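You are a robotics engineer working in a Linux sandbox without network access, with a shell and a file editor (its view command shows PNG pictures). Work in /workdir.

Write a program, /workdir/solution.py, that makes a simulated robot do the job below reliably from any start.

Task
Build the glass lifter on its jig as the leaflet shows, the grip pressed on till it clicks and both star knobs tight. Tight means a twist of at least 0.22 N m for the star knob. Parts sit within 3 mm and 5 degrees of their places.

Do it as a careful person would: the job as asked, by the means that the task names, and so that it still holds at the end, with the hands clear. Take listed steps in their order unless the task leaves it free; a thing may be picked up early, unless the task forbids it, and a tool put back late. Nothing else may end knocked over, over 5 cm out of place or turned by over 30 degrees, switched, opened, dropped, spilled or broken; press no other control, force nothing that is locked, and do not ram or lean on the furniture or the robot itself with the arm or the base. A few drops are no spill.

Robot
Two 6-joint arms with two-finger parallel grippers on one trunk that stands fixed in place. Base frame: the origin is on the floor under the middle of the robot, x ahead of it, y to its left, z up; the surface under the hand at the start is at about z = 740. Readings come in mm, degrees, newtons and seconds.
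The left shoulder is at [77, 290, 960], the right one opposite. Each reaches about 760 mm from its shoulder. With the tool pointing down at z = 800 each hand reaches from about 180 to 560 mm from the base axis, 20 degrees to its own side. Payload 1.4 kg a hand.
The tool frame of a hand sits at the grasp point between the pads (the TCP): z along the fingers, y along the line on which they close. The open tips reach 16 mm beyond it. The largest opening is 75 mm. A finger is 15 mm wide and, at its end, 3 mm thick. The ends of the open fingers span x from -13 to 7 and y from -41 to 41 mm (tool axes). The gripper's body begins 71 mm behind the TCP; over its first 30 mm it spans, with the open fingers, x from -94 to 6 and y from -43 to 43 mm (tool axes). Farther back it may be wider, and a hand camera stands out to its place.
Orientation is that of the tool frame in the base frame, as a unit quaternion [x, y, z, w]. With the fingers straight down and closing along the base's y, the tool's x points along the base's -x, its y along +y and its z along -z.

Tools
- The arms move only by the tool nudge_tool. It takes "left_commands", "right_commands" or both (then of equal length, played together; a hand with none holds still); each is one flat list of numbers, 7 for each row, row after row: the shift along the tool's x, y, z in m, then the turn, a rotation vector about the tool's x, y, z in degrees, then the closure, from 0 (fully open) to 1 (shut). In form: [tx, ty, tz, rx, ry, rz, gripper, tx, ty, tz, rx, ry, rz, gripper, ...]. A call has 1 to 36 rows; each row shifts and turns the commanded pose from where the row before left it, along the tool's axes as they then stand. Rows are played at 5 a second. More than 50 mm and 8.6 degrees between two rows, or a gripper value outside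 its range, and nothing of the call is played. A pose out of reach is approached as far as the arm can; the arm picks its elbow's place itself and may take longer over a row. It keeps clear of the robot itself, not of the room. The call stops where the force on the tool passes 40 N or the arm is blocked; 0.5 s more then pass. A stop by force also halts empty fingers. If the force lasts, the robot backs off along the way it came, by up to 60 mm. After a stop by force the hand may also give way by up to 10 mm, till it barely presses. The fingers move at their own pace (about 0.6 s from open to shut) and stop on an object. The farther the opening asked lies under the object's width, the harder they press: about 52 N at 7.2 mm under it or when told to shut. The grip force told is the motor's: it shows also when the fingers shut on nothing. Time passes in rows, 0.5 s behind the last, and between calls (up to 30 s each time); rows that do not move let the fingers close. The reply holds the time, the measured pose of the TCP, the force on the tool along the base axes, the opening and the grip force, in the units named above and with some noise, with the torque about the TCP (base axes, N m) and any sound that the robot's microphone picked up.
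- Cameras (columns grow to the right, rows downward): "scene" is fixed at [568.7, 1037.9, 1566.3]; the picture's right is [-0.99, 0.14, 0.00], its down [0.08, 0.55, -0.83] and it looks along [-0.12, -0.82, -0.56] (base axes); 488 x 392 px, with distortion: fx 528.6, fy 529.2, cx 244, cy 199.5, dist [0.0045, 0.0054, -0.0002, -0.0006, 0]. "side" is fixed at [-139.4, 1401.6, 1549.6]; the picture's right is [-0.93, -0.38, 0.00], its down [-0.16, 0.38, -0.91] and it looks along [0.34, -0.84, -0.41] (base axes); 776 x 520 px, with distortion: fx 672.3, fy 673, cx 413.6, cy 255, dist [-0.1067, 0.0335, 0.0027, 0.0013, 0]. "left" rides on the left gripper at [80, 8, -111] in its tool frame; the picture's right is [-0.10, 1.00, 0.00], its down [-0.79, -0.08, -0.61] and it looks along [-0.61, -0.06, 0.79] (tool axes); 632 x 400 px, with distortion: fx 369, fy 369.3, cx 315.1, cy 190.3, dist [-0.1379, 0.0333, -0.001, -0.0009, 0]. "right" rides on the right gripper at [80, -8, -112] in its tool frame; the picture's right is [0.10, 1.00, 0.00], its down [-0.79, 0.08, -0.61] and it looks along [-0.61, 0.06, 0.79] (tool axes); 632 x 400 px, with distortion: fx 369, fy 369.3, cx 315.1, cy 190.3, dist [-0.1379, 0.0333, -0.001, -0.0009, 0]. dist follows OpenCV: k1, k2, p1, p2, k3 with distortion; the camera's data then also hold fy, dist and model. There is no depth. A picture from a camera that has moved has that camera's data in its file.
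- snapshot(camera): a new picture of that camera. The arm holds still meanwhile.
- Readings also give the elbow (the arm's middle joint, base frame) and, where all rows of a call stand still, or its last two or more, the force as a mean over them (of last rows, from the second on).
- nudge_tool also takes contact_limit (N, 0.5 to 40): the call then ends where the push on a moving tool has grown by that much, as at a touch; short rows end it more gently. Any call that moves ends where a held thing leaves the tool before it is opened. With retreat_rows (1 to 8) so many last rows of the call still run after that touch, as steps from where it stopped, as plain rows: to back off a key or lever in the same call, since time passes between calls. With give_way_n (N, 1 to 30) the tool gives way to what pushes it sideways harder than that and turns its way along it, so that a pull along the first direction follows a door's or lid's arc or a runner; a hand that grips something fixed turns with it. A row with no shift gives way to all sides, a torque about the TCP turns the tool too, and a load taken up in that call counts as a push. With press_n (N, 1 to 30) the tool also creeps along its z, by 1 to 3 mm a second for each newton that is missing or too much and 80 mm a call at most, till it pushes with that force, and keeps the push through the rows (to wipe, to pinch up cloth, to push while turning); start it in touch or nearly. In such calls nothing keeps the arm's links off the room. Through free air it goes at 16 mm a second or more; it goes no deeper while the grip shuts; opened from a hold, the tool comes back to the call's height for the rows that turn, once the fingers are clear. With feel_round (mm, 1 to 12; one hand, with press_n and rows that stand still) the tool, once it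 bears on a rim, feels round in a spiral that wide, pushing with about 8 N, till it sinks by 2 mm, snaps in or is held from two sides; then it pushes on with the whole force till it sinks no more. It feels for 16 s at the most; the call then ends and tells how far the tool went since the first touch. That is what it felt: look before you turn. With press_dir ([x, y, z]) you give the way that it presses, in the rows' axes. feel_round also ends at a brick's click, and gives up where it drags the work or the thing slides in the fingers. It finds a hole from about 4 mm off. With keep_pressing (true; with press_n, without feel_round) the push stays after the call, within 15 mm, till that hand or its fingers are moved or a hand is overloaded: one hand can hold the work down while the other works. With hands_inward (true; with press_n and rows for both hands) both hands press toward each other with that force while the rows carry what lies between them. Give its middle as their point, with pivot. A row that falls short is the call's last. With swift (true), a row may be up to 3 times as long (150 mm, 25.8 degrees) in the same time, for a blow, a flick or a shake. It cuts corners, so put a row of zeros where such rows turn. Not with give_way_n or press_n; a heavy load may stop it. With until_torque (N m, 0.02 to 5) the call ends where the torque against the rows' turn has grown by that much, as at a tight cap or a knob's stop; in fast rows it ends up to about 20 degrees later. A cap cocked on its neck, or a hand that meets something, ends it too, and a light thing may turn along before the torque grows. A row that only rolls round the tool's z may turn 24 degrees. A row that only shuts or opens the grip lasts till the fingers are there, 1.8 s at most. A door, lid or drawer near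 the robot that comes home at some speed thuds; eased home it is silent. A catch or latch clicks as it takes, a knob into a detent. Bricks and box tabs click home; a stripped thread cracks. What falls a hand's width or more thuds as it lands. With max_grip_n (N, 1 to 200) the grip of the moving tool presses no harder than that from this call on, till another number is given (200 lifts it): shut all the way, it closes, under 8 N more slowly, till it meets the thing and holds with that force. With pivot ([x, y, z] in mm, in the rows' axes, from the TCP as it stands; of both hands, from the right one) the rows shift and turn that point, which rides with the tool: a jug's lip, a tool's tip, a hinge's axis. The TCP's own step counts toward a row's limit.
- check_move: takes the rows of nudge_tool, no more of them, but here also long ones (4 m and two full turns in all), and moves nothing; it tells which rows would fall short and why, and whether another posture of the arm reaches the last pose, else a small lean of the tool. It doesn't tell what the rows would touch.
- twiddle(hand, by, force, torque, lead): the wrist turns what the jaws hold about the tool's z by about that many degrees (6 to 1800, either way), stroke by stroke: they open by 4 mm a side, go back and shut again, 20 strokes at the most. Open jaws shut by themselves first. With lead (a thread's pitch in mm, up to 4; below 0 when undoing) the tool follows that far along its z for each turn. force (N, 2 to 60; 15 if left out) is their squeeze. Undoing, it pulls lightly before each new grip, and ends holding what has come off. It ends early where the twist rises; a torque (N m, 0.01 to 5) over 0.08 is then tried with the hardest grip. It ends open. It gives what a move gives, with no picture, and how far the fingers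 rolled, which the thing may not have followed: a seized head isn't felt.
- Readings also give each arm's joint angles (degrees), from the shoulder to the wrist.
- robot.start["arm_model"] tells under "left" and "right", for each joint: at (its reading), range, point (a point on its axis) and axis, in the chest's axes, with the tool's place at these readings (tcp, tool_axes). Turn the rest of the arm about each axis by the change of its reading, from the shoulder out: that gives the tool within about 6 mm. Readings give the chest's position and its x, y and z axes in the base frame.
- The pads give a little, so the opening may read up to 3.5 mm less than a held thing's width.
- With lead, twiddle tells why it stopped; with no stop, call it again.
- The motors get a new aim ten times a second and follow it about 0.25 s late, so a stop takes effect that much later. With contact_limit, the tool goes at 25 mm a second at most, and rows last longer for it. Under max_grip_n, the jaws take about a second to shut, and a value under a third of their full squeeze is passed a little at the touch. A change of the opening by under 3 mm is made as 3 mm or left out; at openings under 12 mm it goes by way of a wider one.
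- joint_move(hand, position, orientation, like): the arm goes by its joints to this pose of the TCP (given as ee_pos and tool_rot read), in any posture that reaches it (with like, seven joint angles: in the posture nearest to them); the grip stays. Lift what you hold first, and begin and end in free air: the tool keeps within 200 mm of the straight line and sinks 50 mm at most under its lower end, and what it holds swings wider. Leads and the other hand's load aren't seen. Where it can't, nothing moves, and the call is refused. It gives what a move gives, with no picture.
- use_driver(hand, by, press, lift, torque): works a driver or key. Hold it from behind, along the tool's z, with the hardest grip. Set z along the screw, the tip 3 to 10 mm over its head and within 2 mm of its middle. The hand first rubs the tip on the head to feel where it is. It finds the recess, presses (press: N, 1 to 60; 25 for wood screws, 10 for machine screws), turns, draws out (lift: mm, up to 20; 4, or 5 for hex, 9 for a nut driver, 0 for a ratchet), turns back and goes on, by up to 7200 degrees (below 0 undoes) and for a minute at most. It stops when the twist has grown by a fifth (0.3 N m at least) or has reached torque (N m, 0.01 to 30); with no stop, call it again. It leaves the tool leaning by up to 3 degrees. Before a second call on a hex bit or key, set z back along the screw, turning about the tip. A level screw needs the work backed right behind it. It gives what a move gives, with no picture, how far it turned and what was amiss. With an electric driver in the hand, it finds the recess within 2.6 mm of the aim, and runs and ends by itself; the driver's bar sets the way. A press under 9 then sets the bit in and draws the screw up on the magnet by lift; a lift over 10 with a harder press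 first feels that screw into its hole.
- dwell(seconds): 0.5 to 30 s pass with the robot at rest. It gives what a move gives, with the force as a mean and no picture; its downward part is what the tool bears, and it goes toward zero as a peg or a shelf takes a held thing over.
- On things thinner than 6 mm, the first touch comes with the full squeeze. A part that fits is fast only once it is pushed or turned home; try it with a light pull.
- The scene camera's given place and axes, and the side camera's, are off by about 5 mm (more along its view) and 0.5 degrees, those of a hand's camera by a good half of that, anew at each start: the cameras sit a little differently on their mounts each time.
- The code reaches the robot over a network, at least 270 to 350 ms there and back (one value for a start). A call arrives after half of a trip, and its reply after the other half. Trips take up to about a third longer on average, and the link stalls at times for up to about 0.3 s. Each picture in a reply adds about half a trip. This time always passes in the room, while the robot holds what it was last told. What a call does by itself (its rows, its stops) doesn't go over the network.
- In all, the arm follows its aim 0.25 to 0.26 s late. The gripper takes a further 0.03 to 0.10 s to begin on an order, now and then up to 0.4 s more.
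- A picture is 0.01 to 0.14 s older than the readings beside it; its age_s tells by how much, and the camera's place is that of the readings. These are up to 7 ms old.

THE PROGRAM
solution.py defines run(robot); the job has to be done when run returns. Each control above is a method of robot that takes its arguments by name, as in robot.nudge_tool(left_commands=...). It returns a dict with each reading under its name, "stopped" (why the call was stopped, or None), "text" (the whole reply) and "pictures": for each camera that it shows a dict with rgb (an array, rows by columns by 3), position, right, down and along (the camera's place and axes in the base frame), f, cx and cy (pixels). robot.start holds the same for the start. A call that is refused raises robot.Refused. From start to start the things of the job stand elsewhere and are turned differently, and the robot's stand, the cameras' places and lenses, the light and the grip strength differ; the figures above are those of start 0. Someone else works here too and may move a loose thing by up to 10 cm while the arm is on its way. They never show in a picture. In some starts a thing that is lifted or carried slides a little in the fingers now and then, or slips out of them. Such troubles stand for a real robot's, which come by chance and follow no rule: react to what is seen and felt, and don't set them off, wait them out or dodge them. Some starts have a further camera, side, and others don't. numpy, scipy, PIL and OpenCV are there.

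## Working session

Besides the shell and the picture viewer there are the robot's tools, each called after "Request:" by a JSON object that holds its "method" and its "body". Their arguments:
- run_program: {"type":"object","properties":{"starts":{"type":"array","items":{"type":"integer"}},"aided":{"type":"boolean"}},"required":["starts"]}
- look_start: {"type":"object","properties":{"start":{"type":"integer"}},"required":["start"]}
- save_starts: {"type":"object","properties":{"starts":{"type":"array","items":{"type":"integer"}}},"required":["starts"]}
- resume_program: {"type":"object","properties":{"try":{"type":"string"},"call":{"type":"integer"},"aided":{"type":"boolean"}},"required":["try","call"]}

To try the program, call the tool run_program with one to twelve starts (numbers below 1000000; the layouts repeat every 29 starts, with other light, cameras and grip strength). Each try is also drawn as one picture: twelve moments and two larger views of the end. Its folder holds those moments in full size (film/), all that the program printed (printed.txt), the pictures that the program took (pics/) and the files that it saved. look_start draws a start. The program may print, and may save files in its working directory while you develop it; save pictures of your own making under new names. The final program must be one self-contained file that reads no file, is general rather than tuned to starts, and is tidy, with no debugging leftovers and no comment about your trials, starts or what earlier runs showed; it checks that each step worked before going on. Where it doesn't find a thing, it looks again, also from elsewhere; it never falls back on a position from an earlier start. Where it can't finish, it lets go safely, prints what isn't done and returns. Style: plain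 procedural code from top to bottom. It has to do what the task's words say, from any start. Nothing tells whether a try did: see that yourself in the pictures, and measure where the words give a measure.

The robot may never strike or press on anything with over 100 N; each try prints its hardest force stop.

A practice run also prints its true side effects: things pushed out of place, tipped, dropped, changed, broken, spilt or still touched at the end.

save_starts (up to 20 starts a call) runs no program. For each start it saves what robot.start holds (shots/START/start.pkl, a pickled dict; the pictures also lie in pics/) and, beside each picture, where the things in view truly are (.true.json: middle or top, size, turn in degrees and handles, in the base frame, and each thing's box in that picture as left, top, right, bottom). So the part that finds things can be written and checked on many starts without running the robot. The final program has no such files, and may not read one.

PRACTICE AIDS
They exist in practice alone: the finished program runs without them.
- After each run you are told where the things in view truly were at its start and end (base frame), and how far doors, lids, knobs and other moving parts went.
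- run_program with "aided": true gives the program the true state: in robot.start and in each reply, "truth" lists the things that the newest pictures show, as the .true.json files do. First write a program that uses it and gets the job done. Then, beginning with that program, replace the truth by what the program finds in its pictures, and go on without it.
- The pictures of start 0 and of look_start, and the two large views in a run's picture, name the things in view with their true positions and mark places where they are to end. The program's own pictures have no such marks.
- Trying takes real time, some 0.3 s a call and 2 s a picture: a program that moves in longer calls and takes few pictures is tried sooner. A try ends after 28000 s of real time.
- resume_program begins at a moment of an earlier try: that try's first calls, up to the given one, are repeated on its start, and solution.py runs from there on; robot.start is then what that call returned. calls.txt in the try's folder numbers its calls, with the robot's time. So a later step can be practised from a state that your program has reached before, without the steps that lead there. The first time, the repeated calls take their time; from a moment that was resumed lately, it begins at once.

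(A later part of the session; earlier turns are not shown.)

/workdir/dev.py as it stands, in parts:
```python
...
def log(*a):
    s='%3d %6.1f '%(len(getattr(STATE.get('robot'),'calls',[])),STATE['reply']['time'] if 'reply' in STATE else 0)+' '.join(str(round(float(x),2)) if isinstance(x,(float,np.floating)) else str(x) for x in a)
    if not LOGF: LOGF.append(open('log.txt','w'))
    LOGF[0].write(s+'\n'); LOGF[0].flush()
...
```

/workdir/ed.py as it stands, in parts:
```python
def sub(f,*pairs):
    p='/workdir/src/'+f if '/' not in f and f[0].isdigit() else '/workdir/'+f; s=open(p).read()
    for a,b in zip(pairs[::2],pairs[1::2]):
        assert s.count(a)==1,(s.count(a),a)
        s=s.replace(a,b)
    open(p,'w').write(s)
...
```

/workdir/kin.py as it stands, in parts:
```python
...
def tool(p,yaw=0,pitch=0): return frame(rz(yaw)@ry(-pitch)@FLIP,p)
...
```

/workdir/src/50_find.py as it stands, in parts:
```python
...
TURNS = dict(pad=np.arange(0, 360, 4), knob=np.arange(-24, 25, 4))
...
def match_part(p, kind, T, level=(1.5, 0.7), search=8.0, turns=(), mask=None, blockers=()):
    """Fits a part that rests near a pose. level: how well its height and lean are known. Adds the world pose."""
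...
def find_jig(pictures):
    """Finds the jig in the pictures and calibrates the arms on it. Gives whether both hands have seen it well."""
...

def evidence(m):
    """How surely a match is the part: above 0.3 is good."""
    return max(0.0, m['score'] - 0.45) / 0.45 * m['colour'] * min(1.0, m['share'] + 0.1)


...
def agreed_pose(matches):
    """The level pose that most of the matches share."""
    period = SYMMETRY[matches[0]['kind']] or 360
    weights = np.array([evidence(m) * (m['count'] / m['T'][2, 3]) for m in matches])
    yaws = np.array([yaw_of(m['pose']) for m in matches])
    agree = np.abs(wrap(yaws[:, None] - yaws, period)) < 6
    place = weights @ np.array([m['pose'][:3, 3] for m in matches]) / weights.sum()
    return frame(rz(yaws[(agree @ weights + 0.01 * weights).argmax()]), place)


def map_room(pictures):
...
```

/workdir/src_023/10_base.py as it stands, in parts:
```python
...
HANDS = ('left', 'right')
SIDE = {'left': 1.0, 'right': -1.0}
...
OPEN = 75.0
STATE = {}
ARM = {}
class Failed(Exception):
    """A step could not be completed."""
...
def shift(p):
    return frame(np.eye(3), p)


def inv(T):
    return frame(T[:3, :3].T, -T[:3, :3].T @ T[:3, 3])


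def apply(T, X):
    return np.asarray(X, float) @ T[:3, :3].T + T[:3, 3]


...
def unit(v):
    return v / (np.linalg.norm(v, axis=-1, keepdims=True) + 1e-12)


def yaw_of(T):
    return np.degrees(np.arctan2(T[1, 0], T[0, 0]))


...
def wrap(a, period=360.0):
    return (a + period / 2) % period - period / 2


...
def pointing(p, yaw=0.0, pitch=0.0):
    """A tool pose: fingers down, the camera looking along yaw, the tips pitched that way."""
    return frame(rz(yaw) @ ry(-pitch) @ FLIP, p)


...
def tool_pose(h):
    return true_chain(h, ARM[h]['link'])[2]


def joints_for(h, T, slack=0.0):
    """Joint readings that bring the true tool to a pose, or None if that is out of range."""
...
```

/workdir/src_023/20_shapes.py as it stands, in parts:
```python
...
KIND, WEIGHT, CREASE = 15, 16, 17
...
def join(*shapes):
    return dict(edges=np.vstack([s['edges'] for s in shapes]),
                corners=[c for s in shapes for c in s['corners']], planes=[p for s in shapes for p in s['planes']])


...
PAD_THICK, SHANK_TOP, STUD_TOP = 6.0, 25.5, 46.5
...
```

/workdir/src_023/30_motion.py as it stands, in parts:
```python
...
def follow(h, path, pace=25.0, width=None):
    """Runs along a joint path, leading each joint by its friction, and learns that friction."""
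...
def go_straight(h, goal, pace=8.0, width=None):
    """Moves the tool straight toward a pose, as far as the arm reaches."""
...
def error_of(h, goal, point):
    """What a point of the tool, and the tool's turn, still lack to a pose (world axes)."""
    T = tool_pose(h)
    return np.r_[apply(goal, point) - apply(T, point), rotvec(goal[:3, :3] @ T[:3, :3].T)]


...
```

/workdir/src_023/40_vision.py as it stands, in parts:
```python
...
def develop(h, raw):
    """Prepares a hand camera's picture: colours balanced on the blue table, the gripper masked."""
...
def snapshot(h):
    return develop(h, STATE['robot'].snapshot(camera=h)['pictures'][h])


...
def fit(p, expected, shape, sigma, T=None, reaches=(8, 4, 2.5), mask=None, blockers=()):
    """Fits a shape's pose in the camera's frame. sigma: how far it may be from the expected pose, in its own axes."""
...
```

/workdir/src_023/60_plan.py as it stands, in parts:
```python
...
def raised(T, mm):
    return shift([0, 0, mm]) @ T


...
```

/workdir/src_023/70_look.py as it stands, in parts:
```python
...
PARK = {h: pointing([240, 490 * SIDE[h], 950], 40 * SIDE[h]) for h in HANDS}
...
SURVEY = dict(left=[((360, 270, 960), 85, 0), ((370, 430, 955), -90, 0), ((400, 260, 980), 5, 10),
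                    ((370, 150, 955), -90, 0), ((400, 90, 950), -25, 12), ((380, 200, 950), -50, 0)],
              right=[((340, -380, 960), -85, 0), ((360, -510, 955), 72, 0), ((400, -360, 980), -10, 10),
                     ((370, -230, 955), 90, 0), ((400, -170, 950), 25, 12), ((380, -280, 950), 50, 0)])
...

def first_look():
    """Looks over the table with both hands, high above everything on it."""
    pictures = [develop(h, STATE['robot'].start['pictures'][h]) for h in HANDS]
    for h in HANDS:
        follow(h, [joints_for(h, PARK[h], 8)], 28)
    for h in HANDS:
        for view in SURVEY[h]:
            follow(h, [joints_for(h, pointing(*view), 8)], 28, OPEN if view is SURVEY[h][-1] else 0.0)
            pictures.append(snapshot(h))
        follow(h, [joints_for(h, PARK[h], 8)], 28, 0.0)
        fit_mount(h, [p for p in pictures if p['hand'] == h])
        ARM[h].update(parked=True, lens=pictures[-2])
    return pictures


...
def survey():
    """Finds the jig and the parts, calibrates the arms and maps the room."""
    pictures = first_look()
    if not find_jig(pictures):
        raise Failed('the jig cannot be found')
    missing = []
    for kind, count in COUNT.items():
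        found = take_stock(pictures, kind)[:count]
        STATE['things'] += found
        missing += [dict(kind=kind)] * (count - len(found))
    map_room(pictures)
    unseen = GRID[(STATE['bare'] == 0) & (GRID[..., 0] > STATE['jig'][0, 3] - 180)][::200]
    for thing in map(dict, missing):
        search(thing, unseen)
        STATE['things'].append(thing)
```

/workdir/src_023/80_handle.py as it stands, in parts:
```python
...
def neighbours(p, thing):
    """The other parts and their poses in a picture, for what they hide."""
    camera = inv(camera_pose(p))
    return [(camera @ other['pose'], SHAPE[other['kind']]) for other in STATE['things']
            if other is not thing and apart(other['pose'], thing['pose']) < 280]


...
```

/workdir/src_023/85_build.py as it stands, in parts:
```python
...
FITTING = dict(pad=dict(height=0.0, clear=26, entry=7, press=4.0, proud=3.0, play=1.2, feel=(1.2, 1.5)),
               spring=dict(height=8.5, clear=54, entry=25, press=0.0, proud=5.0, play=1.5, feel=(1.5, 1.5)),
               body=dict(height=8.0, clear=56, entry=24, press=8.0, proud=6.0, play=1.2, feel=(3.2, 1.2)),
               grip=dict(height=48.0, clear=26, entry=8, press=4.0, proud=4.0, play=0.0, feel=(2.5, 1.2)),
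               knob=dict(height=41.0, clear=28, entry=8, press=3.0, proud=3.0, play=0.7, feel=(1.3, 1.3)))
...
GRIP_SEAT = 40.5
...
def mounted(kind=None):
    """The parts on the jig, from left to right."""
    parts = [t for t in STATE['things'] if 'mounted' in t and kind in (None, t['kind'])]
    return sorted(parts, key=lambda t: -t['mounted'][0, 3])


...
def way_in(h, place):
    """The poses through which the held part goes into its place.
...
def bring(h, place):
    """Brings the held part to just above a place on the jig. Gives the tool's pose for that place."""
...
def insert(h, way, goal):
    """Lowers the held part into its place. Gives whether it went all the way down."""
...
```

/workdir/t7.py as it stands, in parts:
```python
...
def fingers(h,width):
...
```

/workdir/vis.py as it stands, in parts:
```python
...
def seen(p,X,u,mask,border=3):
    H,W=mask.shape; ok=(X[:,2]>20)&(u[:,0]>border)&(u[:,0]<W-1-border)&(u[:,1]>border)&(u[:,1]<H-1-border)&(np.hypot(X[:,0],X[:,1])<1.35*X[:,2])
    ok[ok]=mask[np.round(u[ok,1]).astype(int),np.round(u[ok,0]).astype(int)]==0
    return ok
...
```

```bash
cd /workdir; cat src/80_handle.py src/90_run.py; cat dev.py m_c.py
```

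```text
# ------------------------------------------------------------------ taking and setting down

def nearest_turn(kind, T, like):
    """Of a part's equivalent poses, the one that is turned most like another pose."""
    turn = yaw_of(inv(T) @ like)
    return T @ frame(rz(turn - wrap(turn, SYMMETRY[kind]) if SYMMETRY[kind] else turn))


def neighbours(p, thing):
    """The other parts and their poses in a picture, for what they hide."""
    camera = inv(camera_pose(p))
    return [(camera @ other['pose'], SHAPE[other['kind']]) for other in STATE['things']
            if other is not thing and apart(other['pose'], thing['pose']) < 280]


def recheck(p, thing):
    """Fits a loose part where it should lie, or else nearby. Gives the match or None."""
    kind = thing['kind']
    level = (2.0, 0.8) if lean_of(thing['pose']) < 2.5 else (3.0, 3.0)
    m = match_part(p, kind, thing['pose'], level, 9, TURNS.get(kind, ()), None, neighbours(p, thing))
    if m['score'] < 0.62 or m['count'] < 25:
        log('recheck failed', kind, m['score'], m['count'])  #D
        show('recheck', p, m)  #D
        m = spot(p, thing, thing['pose'][:3, 3], 130)
    return m


def look_at(h, thing, likely):
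    """Brings a loose part's pose up to date. False if the hand had to leave to find it."""
    p = snapshot(h)
    m = recheck(p, thing)
    show('look_' + thing['kind'], p, m)  #D
    if m is None:
        search(thing, [likely[:3, 3]])
        return False
    thing['pose'] = nearest_turn(thing['kind'], m['pose'], likely)
    log(h, 'look', thing['kind'], untwist(inv(likely) @ thing['pose']), m['score'], m['count'])  #D
    return True


def take(h, thing, grasp):
    """Picks a part up. False if it lay elsewhere or did not come along; its pose is then up to date."""
    arm, kind = ARM[h], thing['kind']
    g = GRASP[kind]
    goal, planned = thing['pose'] @ grasp, thing['pose']
    low = max(24, TOP[kind] - g['tips'] + 8)
    for back in (low + 40, low):
        if back > low:
            travel(h, backed_off(goal, back), g['width'] + GAP)
        else:
            go_straight(h, backed_off(goal, back), 10)
        if not look_at(h, thing, planned):
            return False
        grip_on = thing['pose'] @ frame(rz(yaw_of(inv(thing['pose']) @ planned))) if len(g['turns']) > 4 else thing['pose']
        goal = grip_on @ grasp
        if apart(goal, planned @ grasp) > 12 or abs(yaw_of(inv(planned) @ grip_on)) > 8 or joints_for(h, goal, 3) is None:
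            return False
    go_straight(h, goal, 5)
    settle(h, goal, [0, 0, 10], (1.0, 1.0, 2.0, 2.0), 5)
    before = tool_pose(h)
    width = set_fingers(h, 0.0, 7, max_grip_n=g['squeeze'])
    log(h, 'closed', width, 'error', untwist(inv(goal) @ before), 'after', untwist(inv(goal) @ tool_pose(h)))  #D
    if abs(width - g['width'] + 1) > 4.5:
        let_go(h, g['width'] + GAP, backed_off(goal, low + 40))
        return False
    in_hand = inv(before) @ thing['pose']
    in_hand[1, 3] -= apply(in_hand, [*grasp[:2, 3], g['pinch']])[1]
    arm.update({'held': thing, 'in hand': in_hand, 'first in hand': in_hand, 'hold width': width, 'hold score': None,
                'weight': WEIGHT_OF[kind], 'trail': [before[:3, 3]]})
    go_straight(h, raised(tool_pose(h), 58 if on_jig(thing['pose']) else 28), 6)
    check_hold(h, snapshot(h))
    return True


def rake(thing):
    """Draws a part that lies too far away nearer, with shut fingers, and finds where it came to lie."""
    cost, h, R, pull, length = plan_rake(thing)
    log('rake', thing['kind'], cost, h, pull, length)  #D
    if h is None:
        raise Failed('a %s lies out of reach' % thing['kind'])
    planned = thing['pose']
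    travel(h, raised(rake_pose(thing, R, pull), 35), 0.0)
    if not look_at(h, thing, planned):
        return
    start = rake_pose(thing, R, pull)
    end = shift((length + 8) * pull) @ start
    if apart(thing['pose'], planned) > 15 or any(joints_for(h, T, 3) is None for T in (start, end)):
        return
    go_straight(h, raised(start, 14), 6)
    go_straight(h, start, 3)
    settle(h, start, [0, 0, 16], (2.0, 1.2, 4.0, 4.0), 4)
    go_straight(h, end, 6)
    show('raked', snapshot(h))  #D
    go_straight(h, shift(35 * UP - 8 * pull) @ end, 6)
    thing['pose'] = shift(length * pull) @ thing['pose']
    look_at(h, thing, thing['pose'])


def let_go(h, width, away):
    """Opens the fingers and leaves straight."""
    ARM[h].update(held=None, weight=0.0, press=0.0)
    play(h, [neutral(h, ARM[h]['q'])] * 5, [width] * 5, max_grip_n=200)
    go_straight(h, away, 7)


def fit_held(h, p):
    """Fits the held part in the hand's own picture. It can slide along the pads and swing between them."""
    arm = ARM[h]
    kind, in_hand = arm['held']['kind'], arm['in hand']
    shape, to_camera = SHAPE[kind], inv(arm['mount'])

    def fit_near(pose, spread, start=None):
        to_part = adjoint(inv(pose) @ shift([0, 0, 10]))
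        prior = np.linalg.inv(to_part @ np.diag(np.square(spread)) @ to_part.T)
        if kind == 'spring':
            ray = np.r_[unit(inv(to_camera @ pose)[:3, 3]), 0, 0, 0]
            prior += 30 * np.outer(ray, ray) + np.diag([0, 0, 0, 1, 1, 1e4])
        return fit(p, to_camera @ pose, shape, prior, start, (9, 5, 3, 2.5) if spread[0] > 1 else (3, 2.5))

    spread = [3, 1, 4, 1, 1.5, 1] if kind == 'spring' else [4, 1, 4, 2, 6, 3]
    m, before = fit_near(in_hand, spread), arm['hold score']
    if before:
        same = fit_near(in_hand, [0.2, 0.2, 0.2, 0.2, 0.3, 0.2])
        m = same if same['score'] > max(m['score'], before) - 0.14 else m
    enough, margin = min(0.72, (before or 0.85) - 0.2), 0.1
    for swing, sunk in itertools.product((0, -8, 8, -16, 16, -30, 30, -45, 45, -60, 60), (0, 0.35, 0.7)):
        if m['score'] > (enough if abs(swing) < 20 else 0.55):
            break
        pose = frame(ry(swing), [0, 0, 10]) @ shift([0, 0, -10]) @ in_hand @ shift([0, 0, -sunk * DEPTH[kind]])
        start = slide(p, to_camera @ pose, shape, 36, 3)[0]
        if kind == 'knob':
            start = spin(p, start, shape, TURNS[kind])
        tried = fit_near(pose, spread, start)
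        if tried['score'] > m['score'] + margin:
            m, margin = tried, 0.0
    return m


def check_hold(h, p):
    """Measures how the part sits in the hand."""
    arm = ARM[h]
    m = fit_held(h, p)
    log(h, 'held', arm['held']['kind'], arm['width'], untwist(arm['mount'] @ m['T'] @ inv(arm['in hand'])), m['score'], m['count'])  #D
    STATE['last held'] = m  #D
    show('held', p, m)  #D
    arm['trail'].append(tool_pose(h)[:3, 3])
    if m['score'] < 0.45:
        raise Slipped(h)
    arm.update({'in hand': arm['mount'] @ m['T'], 'hold score': m['score']})
    if np.abs(untwist(inv(arm['first in hand']) @ arm['in hand']) / [9, 9, 0.55 * DEPTH[arm['held']['kind']], 14, 14, 90]).max() > 1:
        raise Slipped(h)


def best_turn(h, goal):
    """The turn of the held part, among those that fit its place, at which the hand sets it down most easily."""
    arm = ARM[h]
    thing = arm['held']
    g = GRASP[thing['kind']]
    turns = [frame(rz(a)) for a in (g['turns'] if thing['kind'] != 'pad' else (0,))]
    poses = [goal @ turn @ inv(arm['in hand']) for turn in turns]
    costs = [min(pose_cost(h, raised(T, 3), raised(T, 55), g['width'] + 10, [thing]), 20 + strain(h, [T])) for T in poses]
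    log(h, 'best turn', min(costs))  #D
    return turns[int(np.argmin(costs))]


def release(h):
    """Lets the held part go where it stands, and leaves upward."""
    arm = ARM[h]
    thing = arm['held']
    thing['pose'] = tool_pose(h) @ arm['in hand']
    let_go(h, GRASP[thing['kind']]['width'] + 12, raised(tool_pose(h), 58))


def set_down(h, place):
    """Sets the held part down on the table and looks how it lies."""
    arm = ARM[h]
    thing = arm['held']
    travel(h, raised(place @ inv(arm['in hand']), 28))
    go_straight(h, place @ inv(arm['in hand']), 4)
    bear(h, 3.0)
    release(h)
    thing['pose'] = frame(rz(yaw_of(thing['pose'])), [*thing['pose'][:2, 3], TABLE])
    look_at(h, thing, thing['pose'])


def begin(robot):
    """Sets up the state from the first readings."""
    STATE.clear()
    STATE.update(robot=robot, sightings=[], things=[], heard='')
    for h in HANDS:
        raw = robot.start['pictures'][h]
        tool = frame(Rotation.from_quat(robot.start[h + '_tool_rot']).as_matrix(), robot.start[h + '_ee_pos'])
        axes = Rotation.from_matrix(np.array([raw['right'], raw['down'], raw['along']]).T).as_matrix()
        mount = inv(tool) @ frame(axes, raw['position'])
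        ARM[h] = {'errors': ARM_MEAN, 'mount': mount, 'stated mount': mount, 'asked': OPEN, 'weight': 0.0,
                  'drag': np.array([BIAS - FRICTION, BIAS + FRICTION]), 'breakaway': np.array([BREAKAWAY] * 2),
                  'press': 0.0, 'along': 0.0, 'held': None, 'parked': False}
    note(robot.start)
    for h in HANDS:
        anchor(h)


def build():
    """Follows the leaflet step by step."""
    survey()
    checkpoint('survey')  #D
    gather()
    checkpoint('gather')  #D
    for kind, count in COUNT.items():
        for number in range(count):
            thing = mount(kind)
            checkpoint('%s%d' % (kind, number))  #D
            if kind == 'grip':
                press_home(thing)
                checkpoint('clicked')  #D
                if not STATE.get('screw', True): return  #D
            if kind == 'knob':
                screw_down(thing)
                checkpoint('tight%d' % number)  #D
    for knob in mounted('knob'):
        if knob is not thing:
            screw_down(knob)


def clear_hands():
    """Sets down whatever is still held and takes both hands away from the work."""
    for h in HANDS:
        try:
            if ARM[h]['held']:
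                recover(h)
            park(h)
        except (Failed, STATE['robot'].Refused) as reason:
            print('The %s hand stays where it is: %s.' % (h, reason))


def run(robot):
    begin(robot)
    try:
        build()
        print('The glass lifter is built: the grip has clicked and both knobs are tight.')
    except (Failed, robot.Refused) as reason:
        left_over = ', '.join(t['kind'] for t in STATE['things'] if 'mounted' not in t)
        print('Not finished: %s. Not mounted: %s.' % (reason, left_over or 'none of the parts found'))
    if 'room' in STATE:
        clear_hands()
import pickle,time,traceback,copy
np.set_printoptions(precision=2,suppress=True,linewidth=200)
LOGF=[]
def log(*a):
    s='%3d %6.1f '%(len(getattr(STATE.get('robot'),'calls',[])),STATE['reply']['time'] if 'reply' in STATE else 0)+' '.join(str(round(float(x),2)) if isinstance(x,(float,np.floating)) else str(x) for x in a)
    if not LOGF: LOGF.append(open('log.txt','w'))
    LOGF[0].write(s+'\n'); LOGF[0].flush()
def say(*a):
    log('##',*a); print(*[round(float(x),2) if isinstance(x,(float,np.floating)) else x for x in a])
class Logged:
    def __init__(s,robot): s._r=robot; s.start=robot.start; s.Refused=robot.Refused; s.calls=[]; s.t0=time.time()
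    def __getattr__(s,n):
        f=getattr(s._r,n)
        def call(**k):
            r=f(**k); s.calls.append((n,k,{a:b for a,b in dict(r).items() if a!='pictures'},{h:ARM[h].get('aim') for h in ARM}))
            extra=[l for l in r['text'].split('\n') if not l.startswith(('left','right','time','chest','picture','taken'))]
            if extra and n!='snapshot': log('   reply',n,extra)
            return r
        return call
    def save(s): pickle.dump(s.calls,open('calls.pkl','wb')); pickle.dump(KEPT,open('kept.pkl','wb'))
def draw(p,fits,scale=1.5):
    im=cv2.resize(np.clip(p['image'],0,255).astype(np.uint8)[...,::-1],None,fx=scale,fy=scale,interpolation=cv2.INTER_CUBIC)
    for m in fits:
        if m and m.get('count'):
            for a,g in zip(project(p,apply(m['T'],m['edges'][:,:3])),m['good']): cv2.circle(im,tuple(np.round(((a+.5)*scale-.5)*16).astype(int).tolist()),12,(0,255,0) if g else (255,0,255),-1,cv2.LINE_AA,4)
    return im
def show(name,p,*fits):
    cv2.imwrite('v%03d_%s.jpg'%(len(getattr(STATE.get('robot'),'calls',[])),name),cv2.rotate(draw(p,fits),cv2.ROTATE_180),[1,92])
def slim(p): return dict(p,image=np.clip(p['image']*.8,0,255).round().astype(np.uint8))
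def fat(p): return dict(p,image=p['image'].astype(np.float32)/.8)
def checkpoint(name):
    S={k:v for k,v in STATE.items() if k not in('robot','reply')}
    A={h:dict(ARM[h],lens={k:(v if k!='image' else None) for k,v in ARM[h]['lens'].items() if k!='colours'}) for h in ARM}
    pickle.dump((S,A),open('cp_%s.pkl'%name,'wb')); log('checkpoint',name)
def restore(robot,path):
    S,A=pickle.load(open(path,'rb')); STATE.clear(); STATE.update(S,robot=robot); ARM.update(A); STATE['reply']=dict(time=0)
def torques(h):
    r=STATE['reply']; P,A,T=chain(h,ARM[h]['q'])
    return np.cross(A,T[:3,3]-P)@np.array(r[h+'_force'])/1000+A@np.array(r[h+'_ft_torque'])
KEPT=[]
_show=show
def show(name,p,*fits):
    _show(name,p,*fits)
    KEPT.append(dict(name=name,call=len(getattr(STATE.get('robot'),'calls',[])),p=slim({k:v for k,v in p.items() if k!='colours'}),T=[m and m['T'] for m in fits],arm=copy.deepcopy({k:v for k,v in ARM[p['hand']].items() if k!='lens'}),things=copy.deepcopy(STATE.get('things')),jig=STATE.get('jig')))
_run=run
def run(robot):
    robot=Logged(robot)
    try: _run(robot); say('time',STATE['reply']['time'])
    except Exception: say(traceback.format_exc()[-700:])
    robot.save()
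```

```bash
cd /workdir; cat src/85_build.py
```

```text
# ------------------------------------------------------------------ building

ENDS = dict(pad=(1, -1), spring=(1, -1), body=(0,), grip=(0,), knob=(1, -1))
# height: of the part's place above the jig; clear, entry: heights above that place, clear of what stands there and
# just before the close fit begins; press: the push that seats it, N; proud: how much higher a seated part may read;
# play: how far off its middle a seated part can be; feel: the steps, along and across, of a search for its place
FITTING = dict(pad=dict(height=0.0, clear=26, entry=7, press=4.0, proud=3.0, play=1.2, feel=(1.2, 1.5)),
               spring=dict(height=8.5, clear=54, entry=25, press=0.0, proud=5.0, play=1.5, feel=(1.5, 1.5)),
               body=dict(height=8.0, clear=56, entry=24, press=8.0, proud=6.0, play=1.2, feel=(3.2, 1.2)),
               grip=dict(height=48.0, clear=26, entry=8, press=4.0, proud=4.0, play=0.0, feel=(2.5, 1.2)),
               knob=dict(height=41.0, clear=28, entry=8, press=3.0, proud=3.0, play=0.7, feel=(1.3, 1.3)))
FEELING = (0, 0), (0, 0), (1, 0), (-1, 0), (0, 1), (0, -1), (2, 0), (-2, 0)
GRIP_SEAT = 40.5
KNOB_SEAT = 33.0
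LOBE = SYMMETRY['knob']


def mounted(kind=None):
    """The parts on the jig, from left to right."""
    parts = [t for t in STATE['things'] if 'mounted' in t and kind in (None, t['kind'])]
    return sorted(parts, key=lambda t: -t['mounted'][0, 3])


def loose(kind):
    return [t for t in STATE['things'] if 'mounted' not in t and t['kind'] == kind]


def set_mounted(thing, place):
    thing.update(mounted=place, pose=STATE['jig'] @ place)


def drawn_place(kind, end):
    """A part's place in the jig's frame as the leaflet draws it: the pads' tabs point outward."""
    return frame(rz(180 * (end < 0)), [end * SEAT, 0, FITTING[kind]['height']])


def place_of(kind, end):
    """A part's place in the jig's frame, going by where the parts under it truly stand."""
    place = drawn_place(kind, end)
    if kind != 'pad':
        left, right = (t['mounted'][:2, 3] for t in mounted('pad'))
        place[:3, :3] = rz(np.degrees(np.arctan2(*(left - right)[::-1])))
        place[:2, 3] = (left + right + end * (left - right)) / 2
    if kind == 'grip':
        place[2, 3] = mounted('body')[0]['mounted'][2, 3] + GRIP_SEAT
    return place


def locate_work(h, p, hiding=()):
    """The jig's frame as this hand sees it from here; the parts on it count most, as they have some play.

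    Past the body or the grip in the hand little but the long edges shows: then earlier looks tell the place along them.
    """
    arm = ARM[h]
    camera = camera_pose(p)
    expected = inv(camera) @ STATE['jig'] @ shift([arm['along'], 0, 0])
    blockers = [(inv(camera) @ thing['pose'], SHAPE[thing['kind']]) for thing in hiding]
    if arm['held']:
        blockers.append((inv(arm['mount']) @ arm['in hand'], SHAPE[arm['held']['kind']]))
    along = dict(body=0.3, grip=0.8).get(arm['held'] and arm['held']['kind'], 3)
    parts = [moved(t['mounted'], SHAPE[t['kind']]) for t in mounted()]
    whole = join(SHAPE['jig'], PINS, *parts)
    whole['edges'][:, WEIGHT] /= np.maximum(1, np.linalg.norm(apply(expected, whole['edges'][:, POINT]), axis=1) / 260) ** 2
    m = max((fit(p, expected, whole, [along, 3, 1.5, 0.5, 0.5, 0.7], expected @ shift([0, aside, 0]), reaches, None, blockers)
             for aside, reaches in ((0, (12, 6, 3, 2.5)), (0, (5, 3, 2.5)), (-4, (6, 3, 2.5)), (4, (6, 3, 2.5)))),
            key=lambda tried: tried['score'])
    log(h, 'jig', untwist(inv(STATE['jig']) @ camera @ m['T']), m['score'], m['count'])  #D
    if m['score'] < 0.45 or m['count'] < 35:
        show('nojig', p, m)  #D
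        return camera @ expected
    arm['along'] += 0.25 * np.clip((inv(expected) @ m['T'])[0, 3], -3, 3)
    if len(parts) > 1:
        close = fit(p, m['T'], join(*parts), [1, 1, 0.1, 0.05, 0.05, 0.2], None, (4, 2.5), None, blockers)
        log(h, 'work', untwist(inv(m['T']) @ close['T']), close['score'], close['count'])  #D
        m = close if close['score'] > 0.5 and close['count'] > 30 else m
    show('jig', p, m, STATE.get('last held') if arm['held'] else None)  #D
    return camera @ m['T']


def way_in(h, place):
    """The poses through which the held part goes into its place.

    A pad dips its inner side between two pins first. The grip has hardly any play between the shoulders: one end dips
    in first and slides up to its shoulder.
    """
    kind = ARM[h]['held']['kind']
    if kind == 'pad':
        return [place @ frame(ry(-5), [4.5, 0, 5.5]), place @ frame(ry(-5), [-1.5, 0, 5]), place @ shift([-0.7, 0, 0])]
    if kind != 'grip':
        return [place]
    ways = [[place @ frame(ry(6 * s), [-4 * s, 0, 11]), place @ frame(ry(6 * s), [3 * s, 0, 11]),
             place @ shift([3 * s, 0, 4]), place @ shift([0.5 * s, 0, 0])] for s in (1, -1)]
    tools = [[STATE['jig'] @ way[0] @ frame(rz(a)) @ inv(ARM[h]['in hand']) for a in (0, 180)] for way in ways]
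    return ways[int(np.argmin([min(strain(h, [T]) + (180 - lean_of(T)) / 40 for T in pair) for pair in tools]))]


def bring(h, place):
    """Brings the held part to just above a place on the jig. Gives the tool's pose for that place."""
    arm = ARM[h]
    clear, entry = (FITTING[arm['held']['kind']][key] for key in ('clear', 'entry'))
    place = place @ best_turn(h, STATE['jig'] @ place)
    goal = STATE['jig'] @ place @ inv(arm['in hand'])
    travel(h, raised(goal, clear))
    for look in range(5):
        p = snapshot(h)
        check_hold(h, p)
        goal = locate_work(h, p) @ place @ inv(arm['in hand'])
        point = arm['in hand'][:3, 3]
        error = error_of(h, raised(goal, entry), point)
        log(h, 'bring', look, error)  #D
        if look == 0:
            go_straight(h, raised(goal, clear), 4)
            go_straight(h, raised(goal, entry + 2), 5)
        elif np.abs(error / [0.9, 0.9, 3.5, 2, 2, 2]).max() < 0.4 + 0.3 * look:
            break
        else:
            settle(h, raised(goal, entry), point, (0.5, 2.5, 1.2, 0.4 if arm['held']['kind'] == 'body' else 1.0), 6)
    return goal


def insert(h, way, goal):
    """Lowers the held part into its place. Gives whether it went all the way down."""
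    arm = ARM[h]
    fitting = FITTING[arm['held']['kind']]
    to_tool = inv(STATE['jig'] @ way[0]) @ goal
    arm['press'] = 0.5
    for place in way:
        goal = STATE['jig'] @ place @ to_tool
        go_straight(h, goal, 2.0)
        log(h, 'insert', error_of(h, goal, arm['in hand'][:3, 3]), STATE['reply'][h + '_force'])  #D
    if fitting['press']:
        bear(h, fitting['press'])
    log(h, 'pressed', error_of(h, goal, arm['in hand'][:3, 3]), STATE['reply'][h + '_force'])  #D
    return error_of(h, goal, arm['in hand'][:3, 3])[2] > -fitting['proud']


def overlook(h):
    """A picture of the whole jig, taken across it."""
    options = [(backed_off(STATE['jig'] @ pointing([0, 0, 30], turn - 90, pitch), 125), abs(turn) / 20 + pitch / 30)
               for turn in (0, 15, -15, 30, -30) for pitch in (0, 10, 20, 30)]
    travel(h, min(options, key=lambda option: pose_cost(h, option[0], option[0], 0, ()) + option[1])[0], 0.0)
    return snapshot(h)


def inspect(h, p, thing, place):
    """Looks whether a part sits in its place, and notes where it is. Near its place, a part lies low and level only if
    it has gone in."""
    kind = thing['kind']
    fitting, work = FITTING[kind], locate_work(h, p, [thing])
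    if kind == 'spring':
        place = frame(place[:3, :3], [*place[:2, 3], PAD_THICK])
    expected = work @ nearest_turn(kind, place, inv(work) @ thing['pose'])
    level = (0.5, 0.3) if kind == 'spring' else (3, 2)
    m = match_part(p, kind, expected, level, 5, TURNS['knob'] if kind == 'knob' else (), None, neighbours(p, thing))
    show('placed', p, m)  #D
    off = untwist(inv(nearest_turn(kind, work @ place, m['pose'])) @ m['pose'])
    log(kind, 'placed', off.round(1), m['score'], m['count'])  #D
    if m['score'] < (0.42 if kind == 'spring' else 0.5):
        return False
    thing['pose'] = m['pose']
    if np.hypot(*off[:2]) > 4.5 or off[2] > fitting['proud'] or np.hypot(*off[3:5]) > (6 if kind == 'knob' else 3.5) \
            or (kind != 'knob' and abs(off[5]) > 4):
        return False
    seen = inv(work) @ m['pose']
    aside = np.clip(seen[:2, 3] - place[:2, 3], -fitting['play'], fitting['play'])
    turn = nearest_turn(kind, place, seen) if kind in ('spring', 'grip') else seen
    set_mounted(thing, frame(rz(yaw_of(turn)), [*place[:2, 3] + aside, (seen if kind in ('body', 'knob') else place)[2, 3]]))
    if kind == 'body':
        middle = nearest_turn(kind, thing['mounted'], np.eye(4)) @ shift([0, 0, -thing['mounted'][2, 3]])
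        for pad, spring, end in zip(mounted('pad'), mounted('spring'), ENDS['pad']):
            set_mounted(pad, middle @ drawn_place('pad', end))
            set_mounted(spring, raised(pad['mounted'], PAD_THICK))
    return True


def put(h, place):
    """Fits the held part into its place and checks it. Gives whether it sits there."""
    arm = ARM[h]
    thing = arm['held']
    fitting, way = FITTING[thing['kind']], way_in(h, place)
    for step in FEELING:
        shifted = [shift([*np.multiply(step, fitting['feel']), 0]) @ T for T in way]
        goal = bring(h, shifted[0])
        if insert(h, shifted, goal):
            release(h)
            return inspect(h, overlook(h) if thing['kind'] in ('body', 'grip') else snapshot(h), thing, place)
        arm['press'] = 0.0
        go_straight(h, raised(goal, fitting['clear']), 5)
    lay_aside(h)
    return False


def lay_aside(h):
    """Sets the held part down on a free place on the table, as level as the hand can hold it."""
    arm = ARM[h]
    thing = arm['held']
    now = thing['pose'] = tool_pose(h) @ arm['in hand']
    level = rotm(unit(np.cross(now[:3, 2], UP)) * lean_of(now))
    points = np.vstack([load_points(thing['kind']), apply(inv(arm['in hand']), hand_points(h, arm['width'])) - UP])
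    options = []
    for spot, turn, share in itertools.product(free_spots(thing, now) + [now[:2, 3]], (0, 45, -45, 90, -90), (1, 0.6, 0)):
        R = rz(turn) @ rotm(share * rotvec(level)) @ now[:3, :3]
        place = frame(R, [*spot, TABLE - (points @ R[2]).min()])
        T = place @ inv(arm['in hand'])
        cost = min(pose_cost(h, raised(T, 3), raised(T, 55), arm['width'] + GAP, [thing]), 30 + strain(h, [T]))
        options.append((cost + lean_of(place) / 4 + 10 * (clearance(apply(raised(place, 3), points), [thing]) < 1), place))
    set_down(h, min(options, key=lambda option: option[0])[1])


def recover(h):
    """Deals with a part that has slipped: sets it down if it still hangs in the fingers, and finds it again."""
    arm = ARM[h]
    thing, trail = arm['held'], arm['trail']
    say('slipped', thing['kind'], arm['width'], trail[-1], tool_pose(h)[:3, 3])  #D
    checkpoint('slip%d' % len(STATE['robot'].calls))  #D
    show('slip', snapshot(h))  #D
    while arm['held']:
        likely = np.linspace(trail[-1], tool_pose(h)[:3, 3], 8)
        arm.update({'hold width': arm['width'], 'press': 0.0, 'hold score': None})
        try:
            if arm['width'] < 2.5:
                let_go(h, 0.0, raised(tool_pose(h), 40))
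                search(thing, likely)
                say('found', thing['pose'][:3, 3], lean_of(thing['pose']))  #D
            else:
                go_straight(h, raised(tool_pose(h), 25), 5)
                p = snapshot(h)
                m = fit_held(h, p)
                show('awry', p, m)  #D
                say('awry', untwist(arm['mount'] @ m['T'] @ inv(arm['first in hand'])), m['score'])  #D
                arm['in hand'] = arm['mount'] @ m['T'] if m['score'] > 0.5 else arm['in hand']
                lay_aside(h)
        except Slipped:
            continue


def distance_out(thing):
    return min(np.linalg.norm(thing['pose'][:2, 3] - shoulder(h)[:2]) for h in HANDS)


def carry(h, thing, grasp, stop, place=None):
    """Takes a part to a stop on the table, or else to its place on the jig. Gives whether it is mounted."""
    try:
        if take(h, thing, grasp):
            if stop is None:
                return put(h, place)
            set_down(h, stop @ best_turn(h, stop))
    except Slipped:
        recover(h)
    except Failed as reason:
        say('carry failed:', reason)  #D
        if not ARM[h]['held']:
            raise
        recover(h)
    return False


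def gather():
    """Brings those parts nearer that could hardly be taken once the first ones stand on the jig."""
    for thing in sorted(STATE['things'], key=distance_out):
        kind = thing['kind']
        goal = STATE['jig'] @ drawn_place(kind, ENDS[kind][0] * np.sign(thing['pose'][1, 3] - STATE['jig'][1, 3]))
        earlier = [dict(kind=other, pose=STATE['jig'] @ drawn_place(other, end))
                   for other in list(ENDS)[:list(ENDS).index(kind)] for end in ENDS[other]]
        for _ in range(4):
            STATE['things'] += earlier
            later = min(hold_costs(h, thing, thing['pose'], True).min() for h in HANDS)
            del STATE['things'][len(STATE['things']) - len(earlier):]
            if later < 3.5 or distance_out(thing) < 480 or not earlier:
                break
            stops = [frame(goal[:3, :3] if kind == 'body' else rz(yaw_of(thing['pose']) + turn), [*spot, TABLE])
                     for spot in free_spots(thing, goal) for turn in ((0, 45, -45) if kind == 'grip' else (0,))]
            cost, h, grasp, stop = min([(*best_move(thing, stop, False), stop) for stop in stops]
                                       + [(np.inf, None, None, None)], key=lambda plan: plan[0])
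            log('gather', kind, distance_out(thing), later, cost, h)  #D
            if cost > 5.5 and plan_rake(thing)[0] < 2:
                rake(thing)
            elif cost == np.inf:
                break
            else:
                carry(h, thing, grasp, stop)


def mount(kind):
    """Puts one more part of a kind in its place, regripping or drawing it nearer as needed. Gives the part."""
    for _ in range(12):
        taken = [np.sign(round(t['mounted'][0, 3] / SEAT)) for t in mounted(kind)]
        pairs = zip(sorted(loose(kind), key=lambda t: -t['pose'][1, 3]), [e for e in ENDS[kind] if e not in taken])
        thing, end = min(pairs, key=lambda pair: distance_out(pair[0]))
        place = place_of(kind, end)
        cost, h, grasp, stop = plan_move(thing, STATE['jig'] @ place)
        log('plan', kind, end, cost, h, h and 180 - lean_of(grasp), stop is not None)  #D
        if h is None:
            rake(thing)
        elif carry(h, thing, grasp, stop, place):
            return thing
    raise Failed('a %s does not go into its place' % kind)


def press_home(grip):
    """Presses on the grip with shut fingers until it clicks."""
    for along in (0, 22, -22):
        poses = [grip['mounted'] @ pointing([along, 0, GRIP_TOP + 7 * abs(np.sin(np.radians(pitch)))], turn, pitch)
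                 @ shift([1, 0, -16]) for pitch in PITCHES for turn in range(0, 360, 45)]
        options = [(h, T, STATE['jig'] @ T) for h in HANDS for T in poses]
        h, place, goal = min(options, key=lambda o: pose_cost(o[0], raised(o[2], 3), raised(o[2], 30), 6, [grip])
                             + ((172 - lean_of(o[1])) / 15) ** 2)
        travel(h, raised(goal, 25), 6.0)
        goal = locate_work(h, snapshot(h)) @ place
        go_straight(h, raised(goal, 6), 4)
        settle(h, raised(goal, 6), [0, 0, 16], (1.5, 3, 4, 4), 4)
        STATE['heard'], ARM[h]['press'] = '', 0.5
        go_straight(h, goal, 2.5)
        for force in (6, 14, 22, 28, 33, 38, 42):
            stopped = bear(h, force, 2)['stopped']
            log(h, 'press', force, error_of(h, goal, [0, 0, 16]), STATE['reply'][h + '_force'], STATE['heard'])  #D
            clicked = 'snap' in STATE['heard'] or 'click' in STATE['heard']
            if clicked or stopped or np.hypot(*error_of(h, goal, [0, 0, 16])[:2]) > 8:
                break
        bear(h, 0.0, 4)
        go_straight(h, raised(goal, 40), 6)
        if clicked:
            return
    raise Failed('the grip does not click')


def plan_strokes(knob):
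    """Plans how to turn a knob: hand, pitch, the hand's turn at the start of a stroke, and the stroke."""
    best, turns = (-np.inf,), np.arange(540, -180, -6)
    for h, pitch in itertools.product(HANDS, PITCHES[:6]):
        poses = [shift(knob['pose'][:3, 3] - 3 * UP) @ grasp_pose('knob', turn, pitch, 0) for turn in turns[:60]]
        easy = [pose_cost(h, T, backed_off(T, 15), 54, [knob]) < 3.6 for T in poses] * 2
        for first in range(60):
            room = 6 * (np.argmin(easy[first:first + 40] + [False]) - 1)
            stroke = LOBE * (np.floor((room - 12) / LOBE - 0.5) + 0.5)
            if stroke > 0:
                best = max(best, (stroke + 0.2 * room - 1.5 * pitch, h, pitch, turns[first] - (room - stroke) / 2, stroke))
    if len(best) == 1:
        raise Failed('a knob cannot be turned from any side')
    return best[1:]


def swing(h, centre, pitch, first, last, sink=0.0):
    """Turns the hand about a knob's axis, from one turn to another."""
    n = 2 + int(abs(last - first) / 5)
    path = [joints_for(h, shift(centre - s * UP) @ grasp_pose('knob', turn, pitch, 0), 8)
            for turn, s in zip(np.linspace(first, last, n), np.linspace(0, sink, n))]
    if any(q is None for q in path):
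        raise Failed('a knob is out of reach')
    return follow(h, path[1:], 31)


def tighten(h):
    """Twists the knob in the fingers with a set torque. Gives whether it stands against that."""
    arm = ARM[h]
    set_fingers(h, 0.0, 6, max_grip_n=200)
    start, torque = yaw_of(tool_pose(h)), 0.5
    for _ in range(14):
        before = yaw_of(tool_pose(h))
        reply = play(h, [neutral(h, arm['q']) + give(h, arm['q'], np.zeros(3), [0, 0, -torque])] * 4)
        step, felt = wrap(before - yaw_of(tool_pose(h))), reply[h + '_ft_torque'][2]
        log(h, 'tighten', torque, step, felt, arm['width'])  #D
        tight = felt > 0.6 and step < 2.5
        if tight or wrap(start - yaw_of(tool_pose(h))) > 35:
            break
        torque = min(torque + 0.15, 1.25)
    bear(h, 0.0, 2)
    return tight


def screw_down(knob):
    """Runs a knob down its stud with light strokes, in which the fingers slip at the seat, and then tightens it."""
    h, pitch, first, stroke = plan_strokes(knob)
    log('strokes', h, pitch, first, stroke)  #D
    arm, grasp, wide = ARM[h], grasp_pose('knob', first, pitch, 0), GRASP['knob']['width'] + 12
    travel(h, raised(shift(knob['pose'][:3, 3]) @ grasp, 30), wide)
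    due, tight = None, False
    for count in range(int(10 * 360 / stroke)):
        p = snapshot(h)
        work = locate_work(h, p)
        m = match_part(p, 'knob', work @ knob['mounted'], (1.5, 1), 4, TURNS['knob'], None, neighbours(p, knob))
        show('knob', p, m)  #D
        seen = inv(work) @ m['pose']
        if m['score'] > 0.55:
            set_mounted(knob, frame(rz(yaw_of(seen)), seen[:3, 3]))
        centre = apply(work, knob['mounted'][:3, 3])
        lag = 0.0 if due is None else wrap(yaw_of(knob['mounted']) - due, LOBE)
        log(h, 'knob', count, seen[:3, 3], lag, m['score'])  #D
        due = yaw_of(knob['mounted']) - stroke
        if count == 0:
            go_straight(h, shift(centre) @ grasp, 5)
        settle(h, shift(centre) @ grasp, [0, 0, 10], (1.5, 1.5, 3, 4), 4)
        if abs(lag) > 8 and knob['mounted'][2, 3] < KNOB_SEAT + 2.5:
            tight, due = tighten(h), None
        else:
            set_fingers(h, 0.0, 6, max_grip_n=12)
            arm['press'] = 1.5
            reply = swing(h, centre, pitch, first, first - stroke, 1.25 * stroke / 360)
            log(h, 'stroke', arm['width'], reply[h + '_ft_torque'][2], reply[h + '_force'], error_of(h, shift(centre) @ grasp_pose('knob', first - stroke, pitch, 0), [0, 0, 10]))  #D
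            arm['press'] = 0.0
        play(h, [neutral(h, arm['q'])] * 3, [wide] * 3)
        if tight:
            let_go(h, wide, raised(tool_pose(h), 58))
            return
        swing(h, centre, pitch, first - wrap(first - yaw_of(tool_pose(h)) - 180 - 90) - 90, first)
    let_go(h, wide, raised(tool_pose(h), 58))
    raise Failed('a knob does not come tight')
```

```bash
cd /workdir; cat > e1.py <<'EOF'
import sys; sys.path.insert(0,'/workdir'); from ed import *
# survey: extra views
sub('70_look.py','''def first_look():
    """Looks over the table with both hands, high above everything on it."""
    pictures = [develop(h, STATE['robot'].start['pictures'][h]) for h in HANDS]
    for h in HANDS:
        follow(h, [joints_for(h, PARK[h], 8)], 28)
    for h in HANDS:
        for view in SURVEY[h]:
            follow(h, [joints_for(h, pointing(*view), 8)], 28, OPEN if view is SURVEY[h][-1] else 0.0)
            pictures.append(snapshot(h))
        follow(h, [joints_for(h, PARK[h], 8)], 28, 0.0)
''','''def sweep(h, views, aside=(0, 0, 0)):
    """Takes pictures from high above everything on the table, the last one with open fingers."""
    pictures = []
    for view in views:
        q = joints_for(h, shift(aside) @ pointing(*view), 8)
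        if q is not None:
            follow(h, [q], 28, OPEN if view is views[-1] else 0.0)
            pictures.append(snapshot(h))
    follow(h, [joints_for(h, PARK[h], 8)], 28, 0.0)
    return pictures


def first_look():
    """Looks over the table with both hands and finds how their cameras sit."""
    pictures = [develop(h, STATE['robot'].start['pictures'][h]) for h in HANDS]
    for h in HANDS:
        follow(h, [joints_for(h, PARK[h], 8)], 28)
    for h in HANDS:
        pictures += sweep(h, SURVEY[h])
''',
'''    pictures = first_look()
    if not find_jig(pictures):
        raise Failed('the jig cannot be found')
''','''    pictures, further = first_look(), [(-45, 0), (20, -70), (0, 70)]
    while not find_jig(pictures):
        if not further:
            raise Failed('the jig cannot be found')
        ahead, outward = further.pop(0)
        for h in HANDS:
            pictures += sweep(h, SURVEY[h][3:], (ahead, outward * SIDE[h], 0))
''')
# pad tab
sub('50_find.py','''def evidence(m):
''','''def tab_count(m):
    """Of a pad's match: how many edges of its tab are found, less those that are missed."""
    return (2 * m['good'][np.hypot(*m['edges'][:, :2].T) > 47] - 1).sum() if m['count'] else 0


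def evidence(m):
''',
'''    return max(0.0, m['score'] - 0.45) / 0.45 * m['colour'] * min(1.0, m['share'] + 0.1)
''','''    return max(0.0, m['score'] - 0.45) / 0.45 * m['colour'] * min(1.0, m['share'] + 0.1)
''',
'''    agree = np.abs(wrap(yaws[:, None] - yaws, period)) < 6
    place = weights @ np.array([m['pose'][:3, 3] for m in matches]) / weights.sum()
''','''    agree = np.abs(wrap(yaws[:, None] - yaws, period)) < 6
    place = weights @ np.array([m['pose'][:3, 3] for m in matches]) / weights.sum()
    if matches[0]['kind'] == 'pad':
        weights *= np.clip([tab_count(m) for m in matches], 0.3, 8)
''')
sub('80_handle.py','''    m = match_part(p, kind, thing['pose'], level, 9, TURNS.get(kind, ()), None, neighbours(p, thing))
    if m['score'] < 0.62''','''    m = match_part(p, kind, thing['pose'], level, 9, TURNS.get(kind, ()), None, neighbours(p, thing))
    if kind == 'pad':
        kept = match_part(p, kind, thing['pose'], level, 9, np.arange(-40, 41, 4), None, neighbours(p, thing))
        log('tab', tab_count(m), tab_count(kept), yaw_of(inv(kept['pose']) @ m['pose']))  #D
        m = m if tab_count(m) > max(0, tab_count(kept) + 3) else kept
    if m['score'] < 0.62''')
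# knob gauge, constant heights
sub('85_build.py','''               grip=dict(height=48.0,''','''               grip=dict(height=47.2,''',
'''knob=dict(height=41.0, clear=28, entry=8,''','''knob=dict(height=41.0, clear=28, entry=10,''',
'''GRIP_SEAT = 40.5
''','''REST = dict(pad=0.0, spring=PAD_THICK, body=6.7, grip=46.7)
''',
'''    if kind == 'grip':
        place[2, 3] = mounted('body')[0]['mounted'][2, 3] + GRIP_SEAT
''','',
'''        close = fit(p, m['T'], join(*parts), [1, 1, 0.1, 0.05, 0.05, 0.2], None, (4, 2.5), None, blockers)
''','''        work, tool = join(*parts), apply(inv(camera @ m['T']), tool_pose(h)[:3, 3])
        work['edges'][:, WEIGHT] /= 1 + (np.linalg.norm(work['edges'][:, :2] - tool[:2], axis=1) / 80) ** 2
        close = fit(p, m['T'], work, [1, 1, 0.1, 0.05, 0.05, 0.2], None, (4, 2.5), None, blockers)
''',
'''(seen if kind in ('body', 'knob') else place)[2, 3]]))''','''REST.get(kind, seen[2, 3])]))''',
'''def put(h, place):
    """Fits the held part into its place and checks it. Gives whether it sits there."""
    arm = ARM[h]
    thing = arm['held']
    fitting, way = FITTING[thing['kind']], way_in(h, place)
''','''def gauge(h, place):
    """Rests the held knob on the stud, beside its hole. The height at which it stops tells by how much the camera
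    misjudges its distance; gives the place, corrected for that."""
    arm = ARM[h]
    beside = shift([7 * np.sign(place[0, 3]), 0, 0]) @ place
    goal = bring(h, beside)
    insert(h, [beside], goal)
    higher = place[2, 3] - STUD_TOP - error_of(h, goal, arm['in hand'][:3, 3])[2]
    ray = (inv(STATE['jig']) @ goal)[:3, :3] @ unit(arm['in hand'][:3, 3] - arm['mount'][:3, 3])
    log(h, 'gauge', higher, ray)  #D
    arm['press'] = 0.0
    go_straight(h, raised(goal, FITTING['knob']['clear']), 5)
    return shift(ray * np.clip(higher / ray[2], -4, 4)) @ place


def put(h, place):
    """Fits the held part into its place and checks it. Gives whether it sits there."""
    arm = ARM[h]
    thing = arm['held']
    fitting, way = FITTING[thing['kind']], way_in(h, gauge(h, place) if thing['kind'] == 'knob' else place)
''')
EOF
cat ed.py; python e1.py && python build.py m_c.py && grep -n "tab\b\|look pad" runs/*023_start3[13]/log.txt 2>/dev/null | head -5; ls; 
```

```text
def sub(f,*pairs):
    p='/workdir/src/'+f if '/' not in f and f[0].isdigit() else '/workdir/'+f; s=open(p).read()
    for a,b in zip(pairs[::2],pairs[1::2]):
        assert s.count(a)==1,(s.count(a),a)
        s=s.replace(a,b)
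    open(p,'w').write(s)
def cut(f,a,b,new):
    p='/workdir/src/'+f; s=open(p).read(); i=s.index(a); j=s.index(b,i) if b else len(s)
    open(p,'w').write(s[:i]+new+s[j:])
runs/023_start31/log.txt:38: 32  120.8 right look pad [ 1.86  1.39  1.66  0.35 -0.04  0.38] 0.95 169
runs/023_start31/log.txt:40: 34  124.5 right look pad [ 2.39  2.64  1.72  0.47 -0.31  0.01] 0.92 163
runs/023_start31/log.txt:72: 54  174.9 right look pad [-1.61  0.49  2.8  -0.84  0.38 -0.59] 0.96 162
runs/023_start31/log.txt:74: 56  178.6 right look pad [-1.03 -1.71  2.85 -1.19  0.26  0.04] 0.85 154
runs/023_start33/log.txt:41: 32  119.6 left look pad [-1.94 -0.5   1.28 -0.26  0.4   0.18] 0.98 155
build.py
crop.py
crops.py
data.py
dev.py
e1.py
ed.py
kin.py
kin0.py
lg.sh
lib.py
lib0.py
lib2.py
m_a.py
m_b.py
m_c.py
m_d.py
m_survey.py
m_t.py
models.py
mont.py
mv.py
parts.py
pics
plot.py
replay.py
runs
shape.py
shots
solution.py
src
src_022
src_023
start0
t1.py
t10.py
t11.py
t12.py
t13.py
t14.py
t15.py
t16.py
t17.py
t18.py
t19.py
t2.py
t20.py
t21.py
t22.py
t23.py
t24.py
t25.py
t26.py
t27.py
t28.py
t3.py
t30.py
t31.py
t32.py
t33.py
t34.py
t35.py
t4.py
t40.py
t41.py
t42.py
t43.py
t5.py
t6.py
t7.py
t8.py
t9.py
tmp
truth.py
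vis.py
```

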